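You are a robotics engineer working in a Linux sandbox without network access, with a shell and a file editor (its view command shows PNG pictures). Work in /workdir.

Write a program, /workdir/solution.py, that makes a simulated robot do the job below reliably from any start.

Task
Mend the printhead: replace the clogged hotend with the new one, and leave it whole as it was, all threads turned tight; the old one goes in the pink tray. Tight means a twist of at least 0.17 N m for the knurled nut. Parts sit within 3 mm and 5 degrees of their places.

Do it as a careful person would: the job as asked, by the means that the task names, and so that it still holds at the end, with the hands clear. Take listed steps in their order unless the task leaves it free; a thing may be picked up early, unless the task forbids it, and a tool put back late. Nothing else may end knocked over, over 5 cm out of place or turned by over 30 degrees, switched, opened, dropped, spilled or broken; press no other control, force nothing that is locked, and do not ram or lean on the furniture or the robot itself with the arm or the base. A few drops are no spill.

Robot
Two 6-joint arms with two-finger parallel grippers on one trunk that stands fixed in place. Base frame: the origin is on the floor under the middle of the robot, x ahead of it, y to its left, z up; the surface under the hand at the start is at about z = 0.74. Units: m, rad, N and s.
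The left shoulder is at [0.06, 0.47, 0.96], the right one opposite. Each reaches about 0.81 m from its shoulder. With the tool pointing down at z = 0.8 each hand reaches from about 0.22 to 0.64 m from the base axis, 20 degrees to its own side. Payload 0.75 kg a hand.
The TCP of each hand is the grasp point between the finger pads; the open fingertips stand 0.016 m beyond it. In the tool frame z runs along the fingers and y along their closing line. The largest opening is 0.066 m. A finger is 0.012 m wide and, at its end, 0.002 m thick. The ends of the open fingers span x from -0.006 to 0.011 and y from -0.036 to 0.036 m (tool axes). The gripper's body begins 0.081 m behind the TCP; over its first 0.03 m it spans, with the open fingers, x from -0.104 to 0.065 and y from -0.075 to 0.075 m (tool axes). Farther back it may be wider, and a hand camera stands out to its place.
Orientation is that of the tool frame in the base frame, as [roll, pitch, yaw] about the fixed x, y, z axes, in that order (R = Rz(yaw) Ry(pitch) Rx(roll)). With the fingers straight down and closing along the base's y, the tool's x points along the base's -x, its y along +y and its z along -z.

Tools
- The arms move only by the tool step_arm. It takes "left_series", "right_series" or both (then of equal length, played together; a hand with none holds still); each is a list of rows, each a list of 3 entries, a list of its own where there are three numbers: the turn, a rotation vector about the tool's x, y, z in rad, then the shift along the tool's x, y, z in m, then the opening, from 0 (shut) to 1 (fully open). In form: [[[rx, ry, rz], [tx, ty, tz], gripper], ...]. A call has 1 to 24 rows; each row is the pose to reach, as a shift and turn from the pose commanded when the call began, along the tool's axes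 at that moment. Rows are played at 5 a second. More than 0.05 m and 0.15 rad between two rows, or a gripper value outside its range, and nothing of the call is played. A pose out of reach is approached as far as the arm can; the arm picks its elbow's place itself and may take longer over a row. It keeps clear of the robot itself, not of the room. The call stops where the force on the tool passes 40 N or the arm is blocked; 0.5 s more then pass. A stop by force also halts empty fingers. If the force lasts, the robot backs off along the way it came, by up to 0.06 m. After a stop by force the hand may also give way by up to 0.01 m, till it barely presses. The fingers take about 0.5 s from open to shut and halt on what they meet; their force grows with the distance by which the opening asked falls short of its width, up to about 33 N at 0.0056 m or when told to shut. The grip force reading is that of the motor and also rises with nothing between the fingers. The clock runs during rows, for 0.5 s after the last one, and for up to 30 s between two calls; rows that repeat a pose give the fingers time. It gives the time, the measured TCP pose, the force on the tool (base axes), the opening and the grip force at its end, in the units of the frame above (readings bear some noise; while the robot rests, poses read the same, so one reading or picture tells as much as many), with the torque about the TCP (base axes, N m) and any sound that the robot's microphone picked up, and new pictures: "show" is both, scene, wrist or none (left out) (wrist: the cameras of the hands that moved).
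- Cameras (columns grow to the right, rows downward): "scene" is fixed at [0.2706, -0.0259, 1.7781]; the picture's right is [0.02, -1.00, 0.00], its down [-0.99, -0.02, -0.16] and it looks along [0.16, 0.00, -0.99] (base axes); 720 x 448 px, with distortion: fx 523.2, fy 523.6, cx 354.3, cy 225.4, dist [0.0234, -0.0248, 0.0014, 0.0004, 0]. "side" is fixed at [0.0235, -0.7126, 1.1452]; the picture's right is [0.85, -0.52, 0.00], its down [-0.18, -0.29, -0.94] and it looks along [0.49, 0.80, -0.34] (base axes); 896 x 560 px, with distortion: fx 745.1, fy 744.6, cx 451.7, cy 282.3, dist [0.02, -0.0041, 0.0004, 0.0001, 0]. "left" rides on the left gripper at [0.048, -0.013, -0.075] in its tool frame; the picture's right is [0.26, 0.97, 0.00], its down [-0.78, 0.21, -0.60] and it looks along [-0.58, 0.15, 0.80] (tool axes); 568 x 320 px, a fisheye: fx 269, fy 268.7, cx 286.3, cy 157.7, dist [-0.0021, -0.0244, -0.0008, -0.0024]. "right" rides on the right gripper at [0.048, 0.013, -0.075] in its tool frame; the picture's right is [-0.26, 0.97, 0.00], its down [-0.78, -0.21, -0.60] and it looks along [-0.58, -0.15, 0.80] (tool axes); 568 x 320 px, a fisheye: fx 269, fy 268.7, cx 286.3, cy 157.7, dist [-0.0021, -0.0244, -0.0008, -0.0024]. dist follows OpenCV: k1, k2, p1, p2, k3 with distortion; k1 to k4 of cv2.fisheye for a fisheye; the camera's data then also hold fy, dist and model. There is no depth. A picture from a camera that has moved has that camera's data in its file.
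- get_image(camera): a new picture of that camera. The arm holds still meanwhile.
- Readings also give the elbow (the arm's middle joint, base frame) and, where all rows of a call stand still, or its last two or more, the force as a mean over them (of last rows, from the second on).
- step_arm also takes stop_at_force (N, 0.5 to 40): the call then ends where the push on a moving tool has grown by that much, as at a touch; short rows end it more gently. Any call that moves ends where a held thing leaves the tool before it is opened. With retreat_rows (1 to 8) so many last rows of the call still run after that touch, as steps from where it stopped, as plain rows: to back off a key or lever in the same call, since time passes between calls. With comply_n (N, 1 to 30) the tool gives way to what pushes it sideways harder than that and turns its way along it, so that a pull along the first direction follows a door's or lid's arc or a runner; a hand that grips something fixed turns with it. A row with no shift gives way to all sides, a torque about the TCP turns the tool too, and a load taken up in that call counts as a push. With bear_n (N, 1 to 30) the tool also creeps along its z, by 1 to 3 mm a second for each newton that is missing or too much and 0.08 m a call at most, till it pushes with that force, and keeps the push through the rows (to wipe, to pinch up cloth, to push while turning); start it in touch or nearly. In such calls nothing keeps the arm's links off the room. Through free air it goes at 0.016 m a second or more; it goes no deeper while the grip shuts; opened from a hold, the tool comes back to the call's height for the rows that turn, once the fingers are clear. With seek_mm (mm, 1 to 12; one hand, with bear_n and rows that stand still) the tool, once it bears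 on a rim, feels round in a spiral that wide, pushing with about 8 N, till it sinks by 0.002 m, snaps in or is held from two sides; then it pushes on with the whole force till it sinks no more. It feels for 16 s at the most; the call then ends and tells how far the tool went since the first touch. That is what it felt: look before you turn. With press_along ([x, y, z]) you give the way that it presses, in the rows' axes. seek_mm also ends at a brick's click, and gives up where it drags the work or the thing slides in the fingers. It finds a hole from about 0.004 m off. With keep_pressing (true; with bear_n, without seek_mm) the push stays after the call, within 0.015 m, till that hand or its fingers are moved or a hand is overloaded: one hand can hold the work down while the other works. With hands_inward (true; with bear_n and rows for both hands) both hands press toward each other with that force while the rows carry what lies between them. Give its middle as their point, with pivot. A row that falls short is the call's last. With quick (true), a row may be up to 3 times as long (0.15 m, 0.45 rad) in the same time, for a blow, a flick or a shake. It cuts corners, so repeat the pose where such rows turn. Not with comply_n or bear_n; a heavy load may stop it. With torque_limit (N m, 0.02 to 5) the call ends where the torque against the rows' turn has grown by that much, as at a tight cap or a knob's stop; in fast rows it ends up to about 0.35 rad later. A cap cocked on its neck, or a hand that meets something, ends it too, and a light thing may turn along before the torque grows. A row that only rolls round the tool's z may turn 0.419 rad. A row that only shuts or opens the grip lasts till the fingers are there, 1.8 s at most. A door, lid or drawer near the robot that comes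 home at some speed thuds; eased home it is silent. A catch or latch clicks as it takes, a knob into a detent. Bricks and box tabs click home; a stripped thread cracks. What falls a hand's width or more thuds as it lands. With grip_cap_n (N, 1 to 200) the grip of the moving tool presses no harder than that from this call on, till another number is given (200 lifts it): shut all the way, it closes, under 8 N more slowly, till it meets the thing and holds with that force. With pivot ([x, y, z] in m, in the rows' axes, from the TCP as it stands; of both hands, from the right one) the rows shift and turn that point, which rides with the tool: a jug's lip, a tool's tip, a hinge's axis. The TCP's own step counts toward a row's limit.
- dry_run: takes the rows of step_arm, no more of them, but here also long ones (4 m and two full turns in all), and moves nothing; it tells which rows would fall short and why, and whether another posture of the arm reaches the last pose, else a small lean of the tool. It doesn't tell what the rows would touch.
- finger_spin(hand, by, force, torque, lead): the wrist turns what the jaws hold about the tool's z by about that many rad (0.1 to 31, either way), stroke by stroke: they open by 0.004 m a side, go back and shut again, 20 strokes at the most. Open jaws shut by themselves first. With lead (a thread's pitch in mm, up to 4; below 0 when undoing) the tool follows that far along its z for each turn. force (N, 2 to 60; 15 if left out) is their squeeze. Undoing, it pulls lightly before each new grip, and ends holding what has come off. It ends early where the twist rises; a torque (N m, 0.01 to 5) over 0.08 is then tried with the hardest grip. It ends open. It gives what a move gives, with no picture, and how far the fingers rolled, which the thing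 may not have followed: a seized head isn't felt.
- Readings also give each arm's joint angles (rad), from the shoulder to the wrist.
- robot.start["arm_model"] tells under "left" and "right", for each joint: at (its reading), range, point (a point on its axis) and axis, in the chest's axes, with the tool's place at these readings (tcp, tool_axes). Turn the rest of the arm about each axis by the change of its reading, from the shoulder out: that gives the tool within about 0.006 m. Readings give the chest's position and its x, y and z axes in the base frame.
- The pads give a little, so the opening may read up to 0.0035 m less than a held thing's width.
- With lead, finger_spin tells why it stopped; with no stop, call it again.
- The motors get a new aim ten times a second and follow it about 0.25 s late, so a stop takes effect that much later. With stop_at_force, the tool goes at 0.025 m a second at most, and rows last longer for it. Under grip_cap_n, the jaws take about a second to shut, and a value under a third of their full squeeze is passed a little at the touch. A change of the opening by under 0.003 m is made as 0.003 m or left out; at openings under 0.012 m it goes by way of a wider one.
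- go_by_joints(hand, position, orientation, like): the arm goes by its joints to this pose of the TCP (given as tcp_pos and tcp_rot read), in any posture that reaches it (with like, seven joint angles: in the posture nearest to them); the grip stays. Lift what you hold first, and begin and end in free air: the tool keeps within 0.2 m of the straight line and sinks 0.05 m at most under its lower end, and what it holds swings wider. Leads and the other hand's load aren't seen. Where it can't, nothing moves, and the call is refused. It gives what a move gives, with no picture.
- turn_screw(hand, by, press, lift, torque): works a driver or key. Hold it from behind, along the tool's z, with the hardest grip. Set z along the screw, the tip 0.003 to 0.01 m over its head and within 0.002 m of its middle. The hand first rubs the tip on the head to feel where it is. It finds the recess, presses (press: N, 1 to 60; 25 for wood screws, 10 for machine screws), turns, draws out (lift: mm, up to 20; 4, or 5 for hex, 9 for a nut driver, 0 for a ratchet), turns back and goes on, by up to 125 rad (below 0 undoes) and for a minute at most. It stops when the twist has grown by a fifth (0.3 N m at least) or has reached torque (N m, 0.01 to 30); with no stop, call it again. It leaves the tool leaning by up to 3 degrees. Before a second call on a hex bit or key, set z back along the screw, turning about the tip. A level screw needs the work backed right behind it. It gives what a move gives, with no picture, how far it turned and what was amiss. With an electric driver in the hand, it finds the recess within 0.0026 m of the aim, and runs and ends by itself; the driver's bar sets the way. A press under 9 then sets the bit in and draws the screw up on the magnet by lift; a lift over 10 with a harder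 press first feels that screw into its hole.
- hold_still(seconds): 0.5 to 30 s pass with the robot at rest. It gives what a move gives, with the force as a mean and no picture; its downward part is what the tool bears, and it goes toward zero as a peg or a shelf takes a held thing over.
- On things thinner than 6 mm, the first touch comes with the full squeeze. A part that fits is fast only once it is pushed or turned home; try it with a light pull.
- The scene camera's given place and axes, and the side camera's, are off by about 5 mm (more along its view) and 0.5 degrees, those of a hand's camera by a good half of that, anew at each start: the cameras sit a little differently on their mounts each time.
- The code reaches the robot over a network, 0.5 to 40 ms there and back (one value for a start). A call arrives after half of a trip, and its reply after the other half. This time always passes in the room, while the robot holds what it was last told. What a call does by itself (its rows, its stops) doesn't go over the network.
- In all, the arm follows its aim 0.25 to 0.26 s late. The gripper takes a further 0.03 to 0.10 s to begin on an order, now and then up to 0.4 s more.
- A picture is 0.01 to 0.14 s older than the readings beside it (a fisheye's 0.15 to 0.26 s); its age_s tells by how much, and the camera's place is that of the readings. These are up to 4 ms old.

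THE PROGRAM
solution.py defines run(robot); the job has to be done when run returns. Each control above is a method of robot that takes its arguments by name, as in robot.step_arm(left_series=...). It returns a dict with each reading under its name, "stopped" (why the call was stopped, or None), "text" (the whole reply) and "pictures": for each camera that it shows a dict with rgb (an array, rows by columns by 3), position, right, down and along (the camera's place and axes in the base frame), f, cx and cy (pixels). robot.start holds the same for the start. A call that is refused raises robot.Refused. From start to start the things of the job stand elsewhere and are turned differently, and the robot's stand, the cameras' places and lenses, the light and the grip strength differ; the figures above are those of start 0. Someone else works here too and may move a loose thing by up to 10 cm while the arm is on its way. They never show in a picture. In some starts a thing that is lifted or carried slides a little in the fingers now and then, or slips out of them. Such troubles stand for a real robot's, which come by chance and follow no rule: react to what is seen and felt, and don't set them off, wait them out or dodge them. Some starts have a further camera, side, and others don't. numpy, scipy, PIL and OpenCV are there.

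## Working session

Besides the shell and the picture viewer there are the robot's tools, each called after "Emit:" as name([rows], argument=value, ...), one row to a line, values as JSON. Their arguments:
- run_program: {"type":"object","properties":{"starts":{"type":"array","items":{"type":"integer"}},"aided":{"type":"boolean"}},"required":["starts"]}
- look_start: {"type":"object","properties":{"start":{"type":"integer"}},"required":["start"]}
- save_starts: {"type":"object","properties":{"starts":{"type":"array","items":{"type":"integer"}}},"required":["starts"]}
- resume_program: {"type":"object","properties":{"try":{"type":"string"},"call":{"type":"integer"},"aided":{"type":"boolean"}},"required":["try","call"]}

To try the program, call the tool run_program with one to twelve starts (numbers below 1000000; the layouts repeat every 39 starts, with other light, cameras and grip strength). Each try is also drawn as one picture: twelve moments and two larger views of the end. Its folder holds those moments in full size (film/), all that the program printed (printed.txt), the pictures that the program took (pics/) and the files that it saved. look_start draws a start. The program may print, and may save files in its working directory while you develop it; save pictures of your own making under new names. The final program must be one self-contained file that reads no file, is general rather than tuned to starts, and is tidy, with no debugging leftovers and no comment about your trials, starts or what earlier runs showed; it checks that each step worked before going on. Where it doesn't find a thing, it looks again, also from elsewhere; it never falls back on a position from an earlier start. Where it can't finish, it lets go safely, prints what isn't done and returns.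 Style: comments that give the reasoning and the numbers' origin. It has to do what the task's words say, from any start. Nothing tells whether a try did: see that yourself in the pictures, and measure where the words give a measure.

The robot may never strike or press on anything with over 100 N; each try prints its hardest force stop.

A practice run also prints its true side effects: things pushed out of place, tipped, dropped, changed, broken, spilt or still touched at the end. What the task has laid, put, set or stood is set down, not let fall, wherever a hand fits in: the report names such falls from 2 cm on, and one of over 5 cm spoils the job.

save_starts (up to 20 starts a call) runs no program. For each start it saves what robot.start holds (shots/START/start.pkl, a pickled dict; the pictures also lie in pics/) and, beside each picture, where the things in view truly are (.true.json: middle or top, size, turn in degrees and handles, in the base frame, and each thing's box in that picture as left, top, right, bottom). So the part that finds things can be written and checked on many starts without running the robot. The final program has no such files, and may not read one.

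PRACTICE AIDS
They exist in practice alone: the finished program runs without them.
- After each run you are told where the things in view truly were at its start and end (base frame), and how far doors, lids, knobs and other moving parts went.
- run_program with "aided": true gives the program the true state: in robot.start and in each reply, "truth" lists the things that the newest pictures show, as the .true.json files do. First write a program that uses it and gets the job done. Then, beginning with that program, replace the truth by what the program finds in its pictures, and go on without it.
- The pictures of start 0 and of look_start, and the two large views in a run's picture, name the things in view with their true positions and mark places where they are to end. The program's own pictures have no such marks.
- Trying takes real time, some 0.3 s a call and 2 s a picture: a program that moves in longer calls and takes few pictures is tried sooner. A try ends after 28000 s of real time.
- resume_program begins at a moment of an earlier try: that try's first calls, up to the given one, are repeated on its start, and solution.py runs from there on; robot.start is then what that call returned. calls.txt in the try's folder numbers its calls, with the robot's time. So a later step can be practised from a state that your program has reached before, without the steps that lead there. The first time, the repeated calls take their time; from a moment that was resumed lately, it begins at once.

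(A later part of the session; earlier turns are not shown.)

```bash
cd /workdir/dev; wc -l *.py; cat build; cat par
```

```text
   198 arm.py
    33 chk.py
    95 dbg.py
     4 ed.py
   222 geom.py
   861 job.py
    57 ksim.py
    73 ksim2.py
    17 lib.py
   139 models.py
    10 st.py
    20 sv.py
    26 t10.py
    15 t11.py
    16 t12.py
    17 t13.py
     9 t2.py
    26 t3.py
     3 t5.py
    27 t6.py
    31 t7.py
    26 t8.py
    12 t9.py
    14 tn.py
     8 tq.py
   101 track.py
     8 tw.py
    60 util.py
   628 world.py
    35 x_drop.py
    34 x_stress.py
    39 x_tumble.py
  2864 total
#!/bin/sh
# usage: dev/build ["python settings"]
cd /workdir; cat dev/geom.py dev/track.py dev/models.py dev/arm.py dev/world.py dev/job.py dev/dbg.py > solution.py; echo "$1" >> solution.py; python3 -m py_compile solution.py
#!/bin/sh
# run a test script on both halves: par script "first arg" [more]
s=$1; a=$2; shift; shift
(OMP_NUM_THREADS=1 OPENBLAS_NUM_THREADS=1 python3 /workdir/dev/$s "$a" 0 "$@" > /tmp/a.txt 2>&1 & OMP_NUM_THREADS=1 OPENBLAS_NUM_THREADS=1 python3 /workdir/dev/$s "$a" 1 "$@" > /tmp/b.txt 2>&1; wait); cat /tmp/a.txt /tmp/b.txt
```

```bash
cd /workdir/dev; cat job.py
```

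```text
# ---------------------------------------------------------------- the job

STROKE = rad(316)               # of the last joint, which ends at 175 degrees either way
RISE = PITCH * STROKE / (2 * np.pi)
TALLEST = 76.                   # the head with its cover on


class Job(World):

    def __init__(self, robot):
        super().__init__(robot)
        self.first_place = self.work_place = self.head.T     # of the head
        self.blocked = []           # places on the board where setting something down has failed
        self.friction = .06         # N m, in the left wrist's twist reading
        self.snapped = False        # whether the cover was heard to snap in

    # ------------------------------------------------------------ moving

    def travel(self, hand, goal, opening=None):
        """Up, across above everything on the way, and down to the goal."""
        start, load = hand.T, hand.load
        carried = np.vstack([[(0, -35, TIP), (0, 35, TIP)]] + ([apply(load.local, load.shape.corners)] if load else []))
        hang = max(-(np.vstack([carried, GRIPPER_BODY.corners]) @ T[2, :3]).min() for T in (start, goal))
        a, way = start[:2, 3], (goal - start)[:2, 3]
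        # A load is carried low, so that it wouldn't fall far. An empty hand keeps above all
        # things, wherever someone may have put them.
        top = BOARD_TOP + (8 if load or norm(way) < 25 else TALLEST - 8)
        wide = 150 if max(start[2, 2], goal[2, 2]) > -.8 else norm(carried[:, :2], axis=1).max() + 15
        for shape, T in self.obstacles(load, self.board):
            X = apply(T, shape.points[::4])
            beside = X[:, :2] - a - np.clip((X[:, :2] - a) @ way / (way @ way + 1e-9), 0, 1)[:, None] * way
            top = np.max(X[norm(beside, axis=1) < wide, 2], initial=top)
        level = top + hang + (14 if load else 22)
        if start[2, 3] < level - 3:
            hand.go(raised(start, level - start[2, 3]))
        if goal[2, 3] < level - 3:
            hand.go(raised(goal, level - goal[2, 3]), opening)
        hand.go(goal, opening)

    def rest(self, hand):
        """Out of the overhead camera's view and of the other hand's way, high above the board's end."""
        T = pose((330, 480 if hand is self.left else -480, 1000)) @ upright(0)
        if norm(hand.miss(T)[:3]) > 40:
            self.travel(hand, T)

    def back_off(self, hand):
        """Off the work: up, and back along the fingers. A leaning right hand goes on back, from under the left one."""
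        if hand.T[2, 3] < BOARD_TOP + 130:
            hand.go(raised(hand.T @ pose((0, 0, -15)), 15), step=8, free=False)
            if hand is self.right and hand.T[2, 2] > -.85:
                with suppress(Trouble):     # the robot's own body may be in the way
                    hand.go(hand.T @ pose((0, 0, -80)))

    # ------------------------------------------------------------ looking

    def look(self, hand, doubts=()):
        """Take the hand's bearings, check what it holds, and look at the things named; gives what was seen."""
        wanted = {hand.load: loose(1.2, .03)} if hand.load and hand.load.holder is hand else {}
        wanted.update(doubts)
        marks = {t: t.local for t in self.placed() if t.holder in (None, self.head) and t not in (self.head, self.board, *wanted)}
        doubts = {**{t: lying(.7, .01) if t.holder else lying(2, .02) for t in marks}, **wanted, self.board: lying(0, 0)}
        if not self.head.lost:
            doubts[self.head] = doubts.pop(self.head, lying(1.5, .015))
        self.pic = self.picture(hand)
        seen = self.observe(hand, self.pic, doubts, wanted)
        # The other things serve as landmarks, but a glimpse of them is not worth keeping.
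        for thing, local in marks.items():
            thing.local = local
        return seen

    def view(self, hand, at, height):
        """A pose within reach, about so high above the board, from which the hand's camera looks down on a place."""
        toward = (hand.shoulder - at)[:2]
        # The camera is on the shoulder's side and looks outward past the fingertips, 22 degrees
        # off the tool's axis; leaning toward the shoulder brings the wrist nearer still.
        ahead = (height + 75) * np.tan(rad(22)) - 48
        for lean in (0, 10, 20, 30, 40):
            T = (flat(at[0], at[1], BOARD_TOP) @ upright(np.arctan2(toward[1], toward[0]) + np.pi)
                 @ pose(rv=(0, -rad(lean), 0)) @ pose((ahead, 0, -height)))
            if hand.stretch(T) < REACH - 10:
                break
        return T

    def survey(self):
        """Find the head and its board from overhead, or else with the left hand's camera."""
        self.rest(self.left)
        self.rest(self.right)
        for eye in (self.overhead, self.left):
            if eye is self.left:
                self.left.go(self.view(eye, AHEAD, 280))
            self.head.lost = self.board.lost = True
            if self.search(eye, self.picture(eye), self.head, AHEAD, 350):
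                # The head stands in the middle of its board.
                self.board.T, self.board.lost = self.head.T, False
                pic = self.picture(eye)
                if self.board in self.observe(eye, pic, {self.head: lying(6, .06), self.board: lying(10, .03)}):
                    break
        else:
            self.head.lost = self.board.lost = True
            raise Trouble('the printhead was not found')
        self.first_place = self.work_place = self.head.T
        for thing in (self.tray, self.new):
            self.search(eye, pic, thing, self.board.T[:3, 3], 380, share=.25)

    def find(self, hand, thing):
        """Look for a lost thing: where it was last, where the overhead camera sees it, then all along the board."""
        def near(at):
            T = self.view(hand, at, 165 if thing in (self.head, self.tray) else 105)
            if hand.strain(T) > 1:
                return False
            self.travel(hand, T, None if hand.load else WIDEST)
            self.look(hand)
            return self.search(hand, self.pic, thing, at, 150)

        def from_overhead():
            self.rest(self.left)
            self.rest(self.right)
            eye = self.overhead
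            eye.blur(loose(1.5, .002))
            pic = self.picture(eye)
            self.observe(eye, pic, {t: lying(0, 0) for t in (self.head, self.board) if not t.lost})
            found = self.search(eye, pic, thing, self.board.T[:3, 3], 400, share=.25)
            thing.lose()
            return found and near(thing.middle()[:3, 3])
        before = thing.T
        thing.lose()
        if not (near(thing.middle()[:3, 3]) or from_overhead()
                or any(near(apply(self.board.T, (x, y, 0))) for x in range(-280, 281, 140) for y in (-70, 70))):
            raise Trouble('the %s was not found' % thing.name)
        if thing.seat is not None:
            self.in_seat(thing)
        elif thing is self.head:
            # Where someone else has put it is its place from now on.
            self.first_place = thing.T @ inv(before) @ self.first_place

    def take_bearings(self, hand):
        """A hand's readings and the overhead camera disagree by up to 3 cm: the head shows by how much."""
        if not self.head.lost:
            self.travel(hand, self.view(hand, self.head.T[:3, 3], 165), WIDEST)
        if self.head.lost or self.head not in self.look(hand, {self.head: lying(3, .02)}):
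            self.find(hand, self.head)

    def see(self, hand, thing):
        """Look at a thing near the fingers; it must be there, or somewhere in the picture."""
        if thing.holder is self.head:
            if self.head not in self.look(hand):
                raise Trouble('the printhead is not where it was')
        elif thing not in self.look(hand, {thing: thing.doubt(4)}):
            thing.lose()
            if not self.search(hand, self.pic, thing, thing.middle()[:3, 3], 130):
                self.find(hand, thing)

    def off_seat(self, thing):
        return twist(inv(self.head.T @ thing.seat) @ thing.T)

    def in_seat(self, thing):
        """Whether a part sits in its place (a nut: anywhere on its stud). If so, it rides with the head."""
        off, height, tilt = self.off_seat(thing), 0., rad(5)
        note('seat', thing.name, off)
        if thing in self.nuts:
            height, tilt = np.clip(off[2], 0, THREAD), rad(9)
            off[2:] = off[2] - height, tilt_of(thing.T), 0, 0
        if norm(off[:3]) > 2.8 or norm(off[3:]) > tilt:
            return False
        thing.holder, thing.local = self.head, raised(thing.seat, height)
        return True

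    def on_head(self, thing):
        return (np.abs(apply(inv(self.head.T), thing.middle()[:3, 3])[:2]) < 95).all()

    # ------------------------------------------------------------ picking up and setting down

    def awkward(self, hand, T, opening, obstacles):
        """0 for a pose that is within easy reach and leaves the gripper room."""
        effort = hand.effort(T)
        return effort + (max(0, 2.5 - self.clearance(T, opening, obstacles)) / 3 if effort < 2 else 0)

    def best_hold(self, hand, thing, holds, gape, goals):
        """The first of the holds that does here and at one of the goals."""
        def cost(rank):
            T = thing.T @ holds[rank]
            here = hand.effort(T) if thing.holder is self.head else self.awkward(hand, T, gape, self.obstacles(thing))
            there = min((hand.effort(goal @ holds[rank]) for goal in goals), default=0)
            # A nut is round: let the camera look toward the head.
            liking = T[:3, 0] @ unit((self.head.T - thing.T)[:3, 3]) + 1 if thing in self.nuts else rank // 2 + .3 * (rank % 2)
            return here + there + .12 * liking
        return holds[min(range(len(holds)), key=cost)]

    def approach(self, hand, thing, grip, gape):
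        """Bring the open fingers round a thing. Tells whether it still lay as it was thought to."""
        above = grip @ pose((0, 0, -48))
        self.travel(hand, thing.T @ above, gape)
        self.see(hand, thing)
        # Where the fingers have little room, look once more just above the thing.
        for back in (17, 0) if thing in (self.old, self.new) else (0,):
            off = hand.miss(thing.T @ above)
            if norm(np.cross(off[:3], hand.T[:3, 2])) > 18 or norm(off[3:]) > .25:
                return False
            hand.go(thing.T @ grip @ pose((0, 0, -back)), step=12)
            self.see(hand, thing)
            miss = hand.miss(thing.T @ grip @ pose((0, 0, -back)))
            # A finger that has landed on the thing would drag it over if it crept sideways.
            if norm(miss[:3]) > 11 or norm(miss[:2]) > 8 or miss[2] < -6:
                self.back_off(hand)
                thing.lost = thing.holder is None
                return False
            hand.settle(thing.T @ grip @ pose((0, 0, -back)), 1.3)
        return True

    def find_flat(self, hand, thing):
        """Know where a thing lies, and have it right side up."""
        for _ in range(7):
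            if thing.lost:
                self.find(hand, thing)
            if tilt_of(thing.T) < rad(40):
                return
            self.lay_flat(hand, thing)
        raise Trouble('the %s does not come to lie flat' % thing.name)

    def reach_for(self, hand, thing, goals=(), holds=None):
        """Bring the open fingers to one of a thing's holds; if it lies badly for that, lay it anew first."""
        for tries in range(6):
            self.find_flat(hand, thing)
            gape = thing.gape + 3 * (not self.on_head(thing))
            grip = self.best_hold(hand, thing, holds or thing.holds, gape, goals)
            # A tight place is given two tries, since the gripper's shape is drawn a little large.
            if thing.holder is None and self.awkward(hand, thing.T @ grip, gape, self.obstacles(thing) * (tries > 1)) > 2:
                self.lay_flat(hand, thing)
            elif self.approach(hand, thing, grip, gape):
                return
        raise Trouble('the %s is not lying still' % thing.name)

    def pick(self, hand, thing, goals=(), holds=None):
        """Take a thing, and lift it slowly and straight off its guides or the board."""
        self.reach_for(hand, thing, goals, holds)
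        height = thing.entry + 10 if self.on_head(thing) else 12
        hand.take(thing, thing.width)
        hand.go(raised(hand.T, height), step=5, free=False)

    def righted(self, thing, grip, opening):
        """How far a gripper can turn a thing up and still clear the board: a cost, and the thing's turn then.

        From a tilt of 12 degrees anything sinks flat, so that more isn't worth leaning the hand for.
        """
        up = thing.T[2, :3]
        axis = grip[:3, 1] if up[2] < -.9 else unit(np.cross(up, (0, 0, 1)))
        ups = Rot.from_rotvec(np.outer(rad(np.arange(-120, 121, 2)), axis)).apply(up)
        gripper = apply(grip, np.vstack([finger_shape(opening).corners, GRIPPER_BODY.corners]))
        tilt, lean = deg(np.arccos(np.clip([ups[:, 2], -ups @ grip[:3, 2]], -1, 1)))
        room = (gripper @ ups.T).min(0) - (thing.shape.corners @ ups.T).min(0)
        if thing is self.cover:
            # It is pressed flat afterward, which takes the hand lower. Short of that it is laid on
            # its side, since it would roll far if it fell back.
            tips = apply(grip, (3.3, 0, TIP))
            room = np.where(tilt < 40, ((gripper - tips) @ ups.T).min(0) + tips[2], room * (tilt > 87))
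        cost = np.maximum(tilt, 12) / 30 + (lean / 90) ** 2 + 9 * ((room < 2.5) | (lean > 70))
        return cost.min(), shortest_turn(ups[cost.argmin()], (0, 0, 1))

    def best_pinch(self, hand, thing):
        """The hold that can be taken here and lets the thing be turned up the most."""
        def cost(pinch):
            return self.righted(thing, pinch.T, pinch.width + 12)[0] + (lean_of(thing.T @ pinch.T) / rad(90)) ** 2 + pinch.less / 10

        def from_above(pinch):
            T = thing.T @ pinch.T
            return lean_of(T) < rad(53) and apply(T, (3.3, 0, TIP))[2] > thing.middle()[2, 3] - 11
        best, least = None, np.inf
        for pinch in sorted(filter(from_above, thing.pinches), key=cost):
            if cost(pinch) > least:
                break
            awkward = max(self.awkward(hand, thing.T @ pinch.T @ pose((0, 0, -back)), pinch.width + 9, self.obstacles())
                          for back in (0, 48))
            if awkward < 2 and cost(pinch) + 2 * awkward < least:
                best, least = pinch, cost(pinch) + 2 * awkward
        if best is None:
            thing.lose()
            raise Trouble('the %s lies where the fingers cannot take it' % thing.name)
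        note('pinch', thing.name, least, tilt_of(thing.T) * 57.3, tilt_of(self.righted(thing, best.T, best.width + 12)[1]) * 57.3)
        return best

    def lay_flat(self, hand, thing):
        """Take a thing however it lies, turn it up as far as the hand can, and let it sink onto the board.
< truncated lines 285-552 >
...tuds."""
        hand, bar, head = self.left, self.bar, self.head
        for _ in range(3):
            if norm((place - head.T)[:2, 3]) < 8 and abs(yaw_of(inv(place) @ head.T)) < rad(6):
                return
            self.reach_for(hand, bar, [place @ bar.seat])
            hand.take(bar, bar.width, fixed=True)
            grip = inv(head.T) @ hand.T
            # Pushed outward, the soft arm also bears down, and the head would wedge. Aiming 14 mm
            # too high takes most of its weight instead, if a nut holds the bar.
            lift = 14 * any(nut.holder is head for nut in self.nuts)
            hand.go(raised(hand.T, lift), step=4, free=False)
            goal = raised(place @ grip, lift)
            hand.go(goal, step=4, free=False)
            # The arm trails under the head's friction: ask for as much again as is lacking.
            hand.go(pose(hand.miss(goal)[:3] * (1, 1, 0)) @ goal, step=3, free=False)
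            note('carried', hand.miss(place @ grip), hand.force)
            hand.go(pose(-hand.miss(goal)[:3] * (1, 1, 0)) @ place @ grip, step=3, free=False)
            hand.press(0)
            T = hand.T @ inv(grip)
            head.T = flat(*T[:2, 3], BOARD_TOP, yaw_of(T))
            hand.release(bar.gape)
            hand.go(raised(hand.T, 30), step=12)
            if head not in self.look(hand, {head: lying(3, .04)}):
                raise Trouble('the printhead is not where it was drawn')
            note('slid', twist(inv(place) @ head.T))

    def height(self, nut):
        return nut.local[2, 3] - nut.seat[2, 3]

    def set_height(self, nut, height):
        nut.holder, nut.local = self.head, raised(nut.seat, np.clip(height, 0, THREAD))

    def about(self, nut):
        """The hold on a nut that leaves the left hand rolled as it is."""
        T = nut.T @ nut.holds[0]
        return T @ flat(0, 0, 0, yaw_of(inv(T) @ self.left.T))

    def regrip(self, nut, sense, measure):
        """Wind the open hand to where a stroke of this sense begins, and grip the nut; `measure` its height first."""
        hand = self.left
        # A roll shakes the other joints toward their commands, so these must not lead.
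        hand.press(0)
        hand.check(hand.roll(hand.q[5] - sense * STROKE / 2))
        if measure:
            seen = self.look(hand, {nut: np.array([.8, .8, 1.2, 0, 0, 0]), self.head: lying(2, .04)})
            note('nut', nut.local[:3, 3], 'head', twist(inv(self.first_place) @ self.head.T))
            if self.head not in seen or nut not in seen or not self.in_seat(nut):
                nut.lose()
                raise Trouble('the %s is not seen on its stud' % nut.name)
        T = self.about(nut)
        miss = hand.miss(T, (0, 0, TIP))
        note('regrip', miss)
        if norm(miss[:2]) > 7:
            raise Trouble('the fingers have strayed from the %s' % nut.name)
        if norm(miss[:3]) > 2.5 or norm(miss[3:]) > rad(1.5):
            hand.go(T, step=5)
        hand.settle(T, 1.2, tries=3)
        hand.take(nut, nut.width, fixed=True)

    def loosen(self):
        """Break a nut loose. If the twist doesn't fall off, the light head turns along: press it down harder."""
        hand = self.left
        for force in (4, 10, 16):
            hand.press(force)
            hand.check(hand.roll(-rad(24), rad(3)))
            note('loosen', force, hand.torque, deg(hand.lead()[5]), hand.force)
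            if abs(hand.torque) < .22:
                return
            hand.check(hand.roll(rad(22), rad(3)))
        raise Trouble('a nut does not come loose')

    def unscrew(self, nut):
        """Stroke by stroke till the nut is seen to be at the thread's end; then one more, and lift it."""
        hand = self.left
        self.plan_work_place()
        self.slide_head(self.work_place)
        self.reach_for(hand, nut)
        for stroke in range(13):
            measure = stroke == 1 or self.height(nut) > THREAD - 1.2
            self.regrip(nut, -1, measure)
            last = self.height(nut) > THREAD - (.7 if stroke < 8 else 1.5)
            if stroke == 0:
                self.loosen()
            # A slight pull lets the hand rise with the nut.
            hand.press(-.5)
            hand.check(hand.roll(hand.q[5] - STROKE / 2))
            self.set_height(nut, self.height(nut) + RISE)
            if last:
                before = hand.T
                nut.hand_to(hand)
                hand.go(raised(before, 10), step=3, free=False)
                seen = self.look(hand)
                note('lifted', self.off_seat(nut))
                if self.head in seen and self.off_seat(nut)[2] > THREAD + 2.5:
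                    hand.go(raised(before, 18), step=5, free=False)
                    return
                hand.go(before, step=3, free=False)
                self.set_height(nut, THREAD - RISE)
            hand.press(0)
            hand.release(nut.gape)
        raise Trouble('the %s does not come off' % nut.name)

    def tighten(self, force):
        """A slow stroke, pressing the head down with a force. Gives the highest twist reached, if the nut has seated."""
        hand = self.left
        while hand.q[5] > rad(5) - STROKE / 2:
            hand.press(force)
            if hand.roll(min(rad(69), hand.q[5] + STROKE / 2), rad(3), torque_limit=.1):
                self.friction += .2 * (-hand.torque - self.friction)
                note('slow', deg(hand.q[5]), deg(hand.lead()[5]), hand.torque)
                continue
            hand.check(True)
            note('stop', deg(hand.q[5]), hand.torque)
            hand.press(force)
            peak = self.wind_up()
            if peak > .09:
                return peak
        return 0.

    def wind_up(self):
        """Turn a nut on in small steps, up to a twist of 0.28 N m, well over the 0.17 that are asked.

        The motor's twist is noisy, but the joint's lag is not: the readings give the level and the
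        lag the course. The joint's own friction is taken off. Where the pads slip, the twist rises
        and falls with the knurl, about every 23 degrees, so two such periods are tried.
        """
        hand, lags, readings, peak = self.left, [], [], 0.
        while peak < .28 and len(lags) < (24 if peak > .09 else 6) and hand.q[5] > -rad(170):
            hand.check(hand.roll(rad(2)))
            lags.append(-hand.lead()[5] * STIFFNESS[5])
            readings.append(-hand.torque - self.friction)
            peak = max(lags) - np.mean(lags) + np.mean(readings) - .03 / np.sqrt(len(lags))
            note('tight', deg(hand.q[5]), deg(hand.lead()[5]), hand.torque, peak, hand.force)
        return peak

    def screw_on(self, nut):
        hand = self.left
        if nut.lost:
            self.find(hand, nut)
        if nut.holder is self.head:
            self.reach_for(hand, nut)
        else:
            self.plan_work_place()
            self.slide_head(self.work_place)
            self.insert(nut, THREAD)
            hand.press(0)
            hand.release(nut.gape)
            self.set_height(nut, THREAD)
            # If the nut had turned in the fingers, the hand leans now.
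            if norm(hand.miss(self.about(nut))[3:]) > rad(3):
                hand.go(self.about(nut), step=5)
        slow = 0
        for stroke in range(12):
            # A fast stroke can't be stopped in time, so it is made only well short of the seat.
            self.regrip(nut, 1, stroke in (0, 2) or self.height(nut) < 2.4)
            if self.height(nut) > 2:
                hand.press(3 if self.height(nut) > THREAD - 1.5 else .5)
                hand.check(hand.roll(STROKE))
            elif self.tighten(3 + 3 * min(slow // 2, 4)) > (.22 if slow < 4 else .19):
                hand.press(0)
                hand.release(nut.gape)
                self.set_height(nut, 0)
                hand.go(raised(hand.T, 20), step=12)
                if nut not in self.look(hand, {nut: loose(1.2, .02), self.head: lying(2, .04)}) or not self.in_seat(nut) or self.height(nut) > 2:
                    raise Trouble('the %s is tight, but not down on the bar' % nut.name)
                return self.set_height(nut, 0)
            else:
                slow += 1
            self.set_height(nut, self.height(nut) - RISE)
            hand.press(0)
            hand.release(nut.gape)
        raise Trouble('the %s does not come tight' % nut.name)

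    # ------------------------------------------------------------ the hotends

    def check_new(self):
        """See closely how the new hotend lies, and lay it flat while the board has room for that."""
        self.take_bearings(self.left)
        self.new.lose()
        self.find_flat(self.left, self.new)

    def tray_places(self):
        toward = unit((self.right.shoulder - self.tray.T[:3, 3]) * (1, 1, 0))
        return [(pose(toward * shift) @ self.tray.T @ flat(0, 0, 4, rad(a)) @ flat(*-self.old.shape.centre[:2]), shift / 10)
                for shift in (0, 14) for a in range(0, 360, 30)]

    def meetings(self, grips):
        """Places on the board for the clogged hotend that both hands reach; `grips` are the left one's, with costs."""
        def beyond(hand, T, grip):
            return max(0, hand.stretch(T @ grip) - REACH + 20) + 8 * lean_of(grip)
        # With its length across the robot's front, each hand can lean toward its own shoulder.
        for T, lack in self.free_places(self.old, rad([60, 90, 120, 240, 270, 300]) - yaw_of(self.board.T)):
            if lack < 12 and abs(T[1, 3]) < 130:
                far = min(beyond(self.right, T, grip) for grip in self.old.holds[::2])
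                yield from ((T, grip, lack + far + beyond(self.left, T, grip) + cost) for grip, cost in grips)

    def plan_meeting(self):
        """The best of those places, and the left hand's grip for it."""
        old, left, right = self.old, self.left, self.right
        grips = [(grip, 60 * left.effort(old.T @ grip)) for grip in old.holds]
        obstacles = self.obstacles(old)

        def cost(option):
            T, grip, cost = option
            return cost + 30 * (self.awkward(left, T @ grip, old.gape + 3, obstacles)
                                + min(self.awkward(right, T @ other, old.gape + 3, obstacles) for other in old.holds))
        options = sorted(self.meetings(grips), key=lambda option: option[2])[:240:6]
        if not options:
            raise Trouble('there is no place that both hands reach')
        note('meeting', cost(min(options, key=cost)), twist(inv(self.board.T) @ min(options, key=cost)[0]))
        return min(options, key=cost)[:2]

    def old_to_tray(self):
        """The tray is beyond the left hand's reach: it lays the clogged hotend where the right one can take it."""
        left, right, old = self.left, self.right, self.old
        if old.lost:
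            self.rest(left if old.T[1, 3] < 0 else right)
            self.find(right if old.T[1, 3] < 0 else left, old)
        far = old.T[1, 3] > 160 or (old.T[1, 3] > 0 and min(right.strain(old.T @ grip) for grip in old.holds) > 1)
        if far or self.on_head(old):
            self.rest(right)
            self.find_flat(left, old)
            place, grip = self.plan_meeting()
            self.pick(left, old, holds=[grip])
            self.look(left)
            self.put(left, place)
        self.rest(left)
        if self.tray.lost:
            self.find(right, self.tray)
        if not self.in_tray():
            self.pick(right, old, [T for T, _ in self.tray_places()[::2]])
            self.travel(right, self.view(right, self.tray.T[:3, 3], 100))
            self.see(right, self.tray)
            places = [(T, cost + abs(yaw_of(inv(old.T) @ T))) for T, cost in self.tray_places()]
            self.put(right, self.best_place(right, places, old.gape + 3))
        if not self.in_tray():
            raise Trouble('the clogged hotend is not in the tray')
        self.rest(right)

    def in_tray(self):
        return (np.abs(apply(inv(self.tray.T) @ self.old.T, self.old.shape.corners)) < (58, 56, 32)).all()

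    # ------------------------------------------------------------ the whole

    def finish(self):
        self.take_bearings(self.left)
        self.rest(self.left)
        self.rest(self.right)

    def steps(self):
        return [('find the printhead', self.survey),
                ('find the new hotend', self.check_new),
                *[('take the %s off' % part.name, partial(self.take_off, part)) for part in (self.cover, self.duct, *self.nuts, self.bar)],
                ('lay the clogged hotend in the tray', self.old_to_tray),
                *[('put the %s in' % part.name, partial(self.put_on, part)) for part in (self.new, self.bar)],
                *[('tighten the %s' % nut.name, partial(self.screw_on, nut)) for nut in self.nuts],
                ('slide the head back to its place', lambda: self.slide_head(self.first_place)),
                ('put the fan duct on', partial(self.put_on, self.duct)),
                ('snap the cover on', self.cover_on),
                ('take the hands clear', self.finish)]

    def free_hands(self):
        """Leave a part that is on its guides there, set any other down, and get off the work."""
        for hand in (self.left, self.right):
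            thing = hand.load
            if thing is not None:
                off = self.off_seat(thing)
                if thing.holder is self.head or (norm(off[:2]) < 4 and off[2] < thing.entry - 2):
                    hand.press(0)
                    hand.release(thing.gape)
                    thing.lost = thing.holder is not self.head
            self.back_off(hand)
        for hand in (self.right, self.left):
            if hand.load is not None:
                self.park(hand)
            if hand is self.right:
                self.rest(hand)

    def attempt(self, step):
        """Do a step; after trouble, free the hands, take new bearings and go on from what is seen."""
        for again in range(8):
            try:
                if again and not self.board.lost:
                    self.free_hands()
                    self.take_bearings(self.left)
                return step()
            except Exception as error:      # also a refused call, or a fit that fails on an odd picture
                trouble = error
                note('!!', trouble, '' if isinstance(error, Trouble) else traceback.format_exc())
        raise trouble

    def give_up(self):
        for _ in range(3):
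            with suppress(Exception):
                self.free_hands()
                return self.rest(self.left)


def run(robot):
    job = Job(robot)
    steps = job.steps()
    for i, (_, step) in enumerate(steps):
        try:
            job.attempt(step)
        except Exception as trouble:
            job.give_up()
            print('Stopped, because %s. Not done: %s.' % (trouble, '; '.join(what for what, _ in steps[i:])))
            return
    print('The printhead is mended.')
```

```bash
cd /workdir/dev; sed -n 283,555p job.py
```

```text
    def lay_flat(self, hand, thing):
        """Take a thing however it lies, turn it up as far as the hand can, and let it sink onto the board.

        That is about 80 degrees, so what lies upside down comes to lie on its side first.
        """
        grip, width, _ = self.best_pinch(hand, thing)
        if not self.approach(hand, thing, grip, width + 9):
            return
        hand.take(thing, width)
        hand.go(raised(hand.T, 15), step=5, free=False)
        self.look(hand)
        lie = self.righted(thing, inv(thing.local), width + 12)[1]
        lie[:3, 3] = np.r_[(thing.shape.centre - apply(lie, thing.shape.centre))[:2], -apply(lie, thing.shape.corners)[:, 2].min()]
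        # Near the board's middle line and well within reach, the hand is free to lean any way next time.
        places = [(T @ lie, lack + .02 * norm((T - thing.T)[:2, 3]) + .1 * abs((inv(self.board.T) @ T)[1, 3] + 20)
                   + max(0, hand.stretch(T @ thing.holds[0]) - EASY_REACH + 30))
                  for T, lack in self.free_places(thing, rad(np.arange(0, 360, 45)))]
        T = self.best_place(hand, places, width + 12)
        self.travel(hand, raised(T, 15) @ inv(thing.local))
        self.look(hand)
        grip = T @ inv(thing.local)
        hand.go(raised(grip, 1), step=5, free=False)
        if thing is self.cover and tilt_of(T) < rad(40):
            # It is top-heavy and would fall back. Drawn down and toward its raised side, it swivels
            # between the pads onto its tabs.
            tips = apply(inv(thing.local), (3.3, 0, TIP))
            way = np.r_[-thing.high[2] * T[:2, 2], BOARD_TOP + tips[2] - apply(T, tips)[2]]
            hand.go(pose(way) @ grip, step=3, free=False)
        hand.release(width + 12)
        thing.lose()
        self.back_off(hand)

    def put(self, hand, T):
        """Set what the hand holds down at the pose T."""
        thing = hand.load
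        # If this goes wrong, the next try is made elsewhere.
        self.blocked.append(T)
        self.travel(hand, raised(T, 20) @ inv(thing.local))
        self.look(hand)
        # The arm gives by about 2 mm before its weight is off the thing.
        hand.go(raised(T, -2) @ inv(thing.local), step=4, free=False)
        if (thing.T - T)[2, 3] > 1.5:
            hand.go(raised(T, -5) @ inv(thing.local), step=3, free=False)
        note('down', twist(inv(T) @ thing.T), hand.force, deg(hand.lead()))
        # The height is known to about 5 mm, and the flattest part is 9 mm thick.
        if (thing.T - T)[2, 3] > 7:
            raise Trouble('something lies where the %s was to go' % thing.name)
        self.blocked.pop()
        hand.release(thing.gape + 3)
        thing.T = T @ flat(*twist(inv(T) @ thing.T)[:2])
        hand.go(raised(hand.T, 26), step=15)
        self.see(hand, thing)

    def free_places(self, thing, turns):
        """Poses on the board for a thing, with how much room (mm) each lacks for it and for the fingers."""
        boxes = [(self.board.T, (x - a, y - b), (x + a, y + b), 14) for x, y, a, b, _ in RIBS]
        boxes.append((self.work_place, self.head.low, self.head.high, 27))
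        boxes += [(T, (-30, -30), (30, 30), 45) for T in self.blocked]
        for other in self.placed():
            if other.holder is None and other not in (thing, self.board):
                gap = 45 if other is self.new else 35 if self.cover in (thing, other) else 27
                boxes.append((other.T, other.low, other.high, gap))
        taken, wanted = [], []
        for T, low, high, gap in boxes:
            points = list(product(*(np.linspace(a, b, int((b - a) / 10) + 2) for a, b in zip(low[:2], high[:2])), [0]))
            taken.append(apply(inv(self.board.T) @ T, points)[:, :2])
            wanted.append(np.full(len(points), gap))
        taken, wanted = np.vstack(taken), np.concatenate(wanted)
        middles = np.mgrid[-350:351:10, -130:91:10].reshape(2, -1).T
        half = (thing.high - thing.low)[:2] / 2
        for turn in turns:
            R = flat(0, 0, 0, turn)[:2, :2]
            gaps = norm(np.maximum(np.abs((taken @ R)[None] - (middles @ R)[:, None]) - half, 0), axis=2)
            lack = np.maximum((wanted - gaps).max(1), 0)
            fits = (np.abs(middles) + np.abs(R) @ half < (362, 142)).all(1) & (gaps.min(1) > 4)
            for xy, short in zip(middles[fits], lack[fits]):
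                yield self.board.T @ flat(*xy, 0, turn) @ flat(*-thing.shape.centre[:2]), short

    def best_place(self, hand, places, opening):
        """Of poses with their costs, the one that is best if reach and room for the gripper count too."""
        thing, best, least = hand.load, None, np.inf
        grip, obstacles = inv(thing.local), self.obstacles(thing)
        places = [(T, cost + max(0, hand.stretch(T @ grip) - REACH + 10)) for T, cost in places]
        for T, cost in sorted(places, key=lambda place: place[1])[:500]:
            if cost > least:
                break
            cost += 30 * self.awkward(hand, T @ grip, opening, obstacles)
            if cost < least:
                best, least = T, cost
        if best is None:
            raise Trouble('there is no room for the %s' % thing.name)
        note('place', thing.name, least, twist(inv(self.board.T) @ best))
        return best

    def park(self, hand):
        """Set what the hand holds aside on the board: near the head, and turned no more than need be."""
        thing = hand.load
        self.look(hand)
        turn = yaw_of(inv(self.board.T) @ thing.T)
        # The board's right half is kept free for handing the clogged hotend over.
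        places = [(T, lack + .03 * norm((T - self.head.T)[:2, 3]) + 2 * abs(yaw_of(inv(thing.T) @ T))
                   + (hand is self.left) * max(0, (inv(self.head.T) @ T)[0, 3] + 60))
                  for T, lack in self.free_places(thing, turn + rad([0, 90, -90]))]
        self.put(hand, self.best_place(hand, places, thing.gape + 3))

    # ------------------------------------------------------------ taking off and putting on

    def take_off(self, thing):
        hand = self.left
        if thing.lost:
            self.find(hand, thing)
        if thing.holder is self.head and thing is self.cover:
            self.pull_cover()
        elif thing.holder is self.head and thing in self.nuts:
            self.unscrew(thing)
        elif self.on_head(thing) or tilt_of(thing.T) > rad(10):
            self.pick(hand, thing)
        if hand.load is not None:
            self.plan_work_place()
            self.park(hand)

    def insert(self, thing, home=0.):
        """Fetch a part and bring it down over its guides, till it is `home` above its seat."""
        hand = self.left

        def aim(height):
            return self.head.T @ raised(thing.seat, height) @ inv(thing.local)

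        def look():
            if not {self.head, thing} <= set(self.look(hand)):
                raise Trouble('the %s or its seat is not seen well enough' % thing.name)

        def entered():
            note('insert', self.off_seat(thing))
            return self.off_seat(thing)[2] < max(thing.entry - 3, home + .5)
        self.pick(hand, thing, [self.head.T @ thing.seat])
        self.travel(hand, aim(thing.entry + 20))
        look()
        for _ in range(6):
            if self.awkward(hand, aim(home), thing.gape, self.obstacles(*self.parts, self.new)) > 1.9:
                raise Trouble('the %s has turned too far in the fingers' % thing.name)
            hand.go(aim(thing.entry + 4), step=8)
            look()
            hand.settle(aim(thing.entry + 3), .6, thing.local[:3, 3], height=1.5, tries=6)
            hand.go(aim(max(thing.entry - 6, home - 2)), step=2.5, free=False)
            if not entered():
                # The guides leave about 1 mm of play, and a stretched arm may stray by 3 on the way down.
                hand.feel(hand.miss(aim(home), thing.local[:3, 3])[:2], 3.5)
                if not entered():
                    continue
            if thing.entry - home > 6:
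                hand.go(aim(home - 2), step=4, free=False)
            look()
            off = self.off_seat(thing)
            note('inserted', off)
            if off[2] < home + 2.3 and norm(off[:2]) < 3.2 and tilt_of(thing.T) < rad(6):
                return
        raise Trouble('the %s does not go into its place' % thing.name)

    def let_go_in_place(self, thing):
        """Let go of a part, and see from above that it sits in its place."""
        hand = self.left
        hand.press(0)
        hand.release(thing.gape)
        hand.go(raised(hand.T, 24), step=12)
        seen = self.look(hand, {thing: loose(1.5, .04)})
        if self.head not in seen or thing not in seen or not self.in_seat(thing):
            thing.lose()
            if not (self.head in seen and self.search(hand, self.pic, thing, self.head.T[:3, 3], 100) and self.in_seat(thing)):
                raise Trouble('the %s does not sit in its place' % thing.name)

    def put_on(self, thing):
        if thing.lost:
            self.find(self.left, thing)
        if thing.holder is not self.head:
            self.insert(thing)
            self.let_go_in_place(thing)

    # ------------------------------------------------------------ the cover

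    def hold_head_down(self, pull):
        """Press on a free corner of the head's block with the shut right hand, clear of the left one at `pull`."""
        hand = self.right
        others = self.obstacles(self.head) + [(shape, raised(pull, z)) for z in (0, 30)
                                              for shape in (finger_shape(self.cover.gape), GRIPPER_BODY)]

        def stance(bearing, lean, roll, up=0., back=0.):
            return (self.head.T @ flat(49, -38, 28 + up, rad(bearing)) @ pose(rv=(0, rad(lean), 0))
                    @ upright(np.pi - rad(roll)) @ pose((-3.3, 0, -TIP - back)))

        def cost(angles):
            T = stance(*angles)
            return hand.strain(T) + max(0, 12 - self.clearance(T, 0., others)) / 8 + angles[1] / 100
        angles = min(product((-30, -45, -60, -75), (38, 45, 52, 60), (-90, -45, 0)), key=cost)
        note('stance', angles, cost(angles))
        # Shut fingers hide half of the picture, so the looks are taken with open ones, from a little way off.
        self.travel(hand, stance(*angles, 40, 60), WIDEST)
        self.see(hand, self.duct)
        hand.go(stance(*angles, 22, 25), 40, step=15)
        self.see(hand, self.duct)
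        hand.set_fingers(0)
        hand.go(stance(*angles, 6), step=10)
        hand.settle(stance(*angles, 5), 2.)
        hand.go(stance(*angles, -3), step=3, free=False)
        for force in (10, 20):
            hand.press(force)

    def pull_cover(self):
        """The cover's snaps hold up to 25 N and the head weighs about 11 N, so the other hand holds that down."""
        hand, cover = self.left, self.cover
        self.travel(hand, self.view(hand, apply(self.head.T, (-200, 0, 0)), 190))
        self.take_bearings(self.right)
        # The left hand leans away from the right one.
        grip = hold((12, 0, 33.5), 180, 25)
        self.hold_head_down(cover.T @ grip)
        self.reach_for(hand, cover, holds=[grip])
        hand.take(cover, cover.width)
        before, hand.sounds = hand.T, []
        for force in range(4, 33, 3):
            if force == 16 and self.right.force[2] < 30:
                self.right.press(25)
            hand.press(-force)
            note('pull', force, hand.force, hand.T[2, 3] - before[2, 3], self.right.force)
            if hand.sounds or hand.T[2, 3] > before[2, 3] + 14:
                break
        # Its tabs still drag in their slots, so that the arm trails by up to 10 mm.
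        for height in (20, 30):
            hand.go(raised(before, height), step=4, free=False)
            seen = self.look(hand, {cover: loose(2, .07)})
            note('lift', hand.force, hand.T[2, 3] - before[2, 3], self.off_seat(cover))
            if {self.head, cover} <= set(seen) and self.off_seat(cover)[2] > 8:
                break
        else:
            hand.go(before, step=5, free=False)
            raise Trouble('the cover does not come off')
        hand.go(raised(before, 32), step=8)
        self.back_off(self.right)
        self.rest(self.right)

    def cover_on(self):
        """Unpressed, the cover rests about 3 mm above its seat: push harder till it is heard to snap."""
        hand, cover = self.left, self.cover
        if cover.lost:
            self.find(hand, cover)
        hand.sounds = []
        if cover.holder is self.head:
            self.reach_for(hand, cover)
            hand.take(cover, cover.width)
        else:
            self.insert(cover, 2.)
        for force in range(3, 31, 3):
            pushed = hand.push((0, 0, -force), (3.3, 0, TIP))
            self.snapped |= any('snap' in sound for sound in hand.sounds)
            note('press', force, hand.force, self.off_seat(cover))
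            if not pushed or hand.force[2] > (20 if self.snapped else 35):
                break
        self.let_go_in_place(cover)
        if not self.snapped:
            raise Trouble('the cover has not snapped in')

    # ------------------------------------------------------------ the nuts

    def plan_work_place(self):
        """Where the head has to stand for the left hand to be upright over both nuts."""
        over = max(self.left.stretch(self.head.T @ nut.seat @ nut.holds[0]) for nut in self.nuts) - REACH
        toward = unit((self.left.shoulder - self.head.T[:3, 3]) * (1, 1, 0))
        self.work_place = pose(toward * (over + 5 if over > 8 else 0)) @ self.head.T

    def slide_head(self, place):
        """Draw the head along the board by its bar, which sits on the studs."""
        hand, bar, head = self.left, self.bar, self.head
        for _ in range(3):
            if norm((place - head.T)[:2, 3]) < 8 and abs(yaw_of(inv(place) @ head.T)) < rad(6):
```

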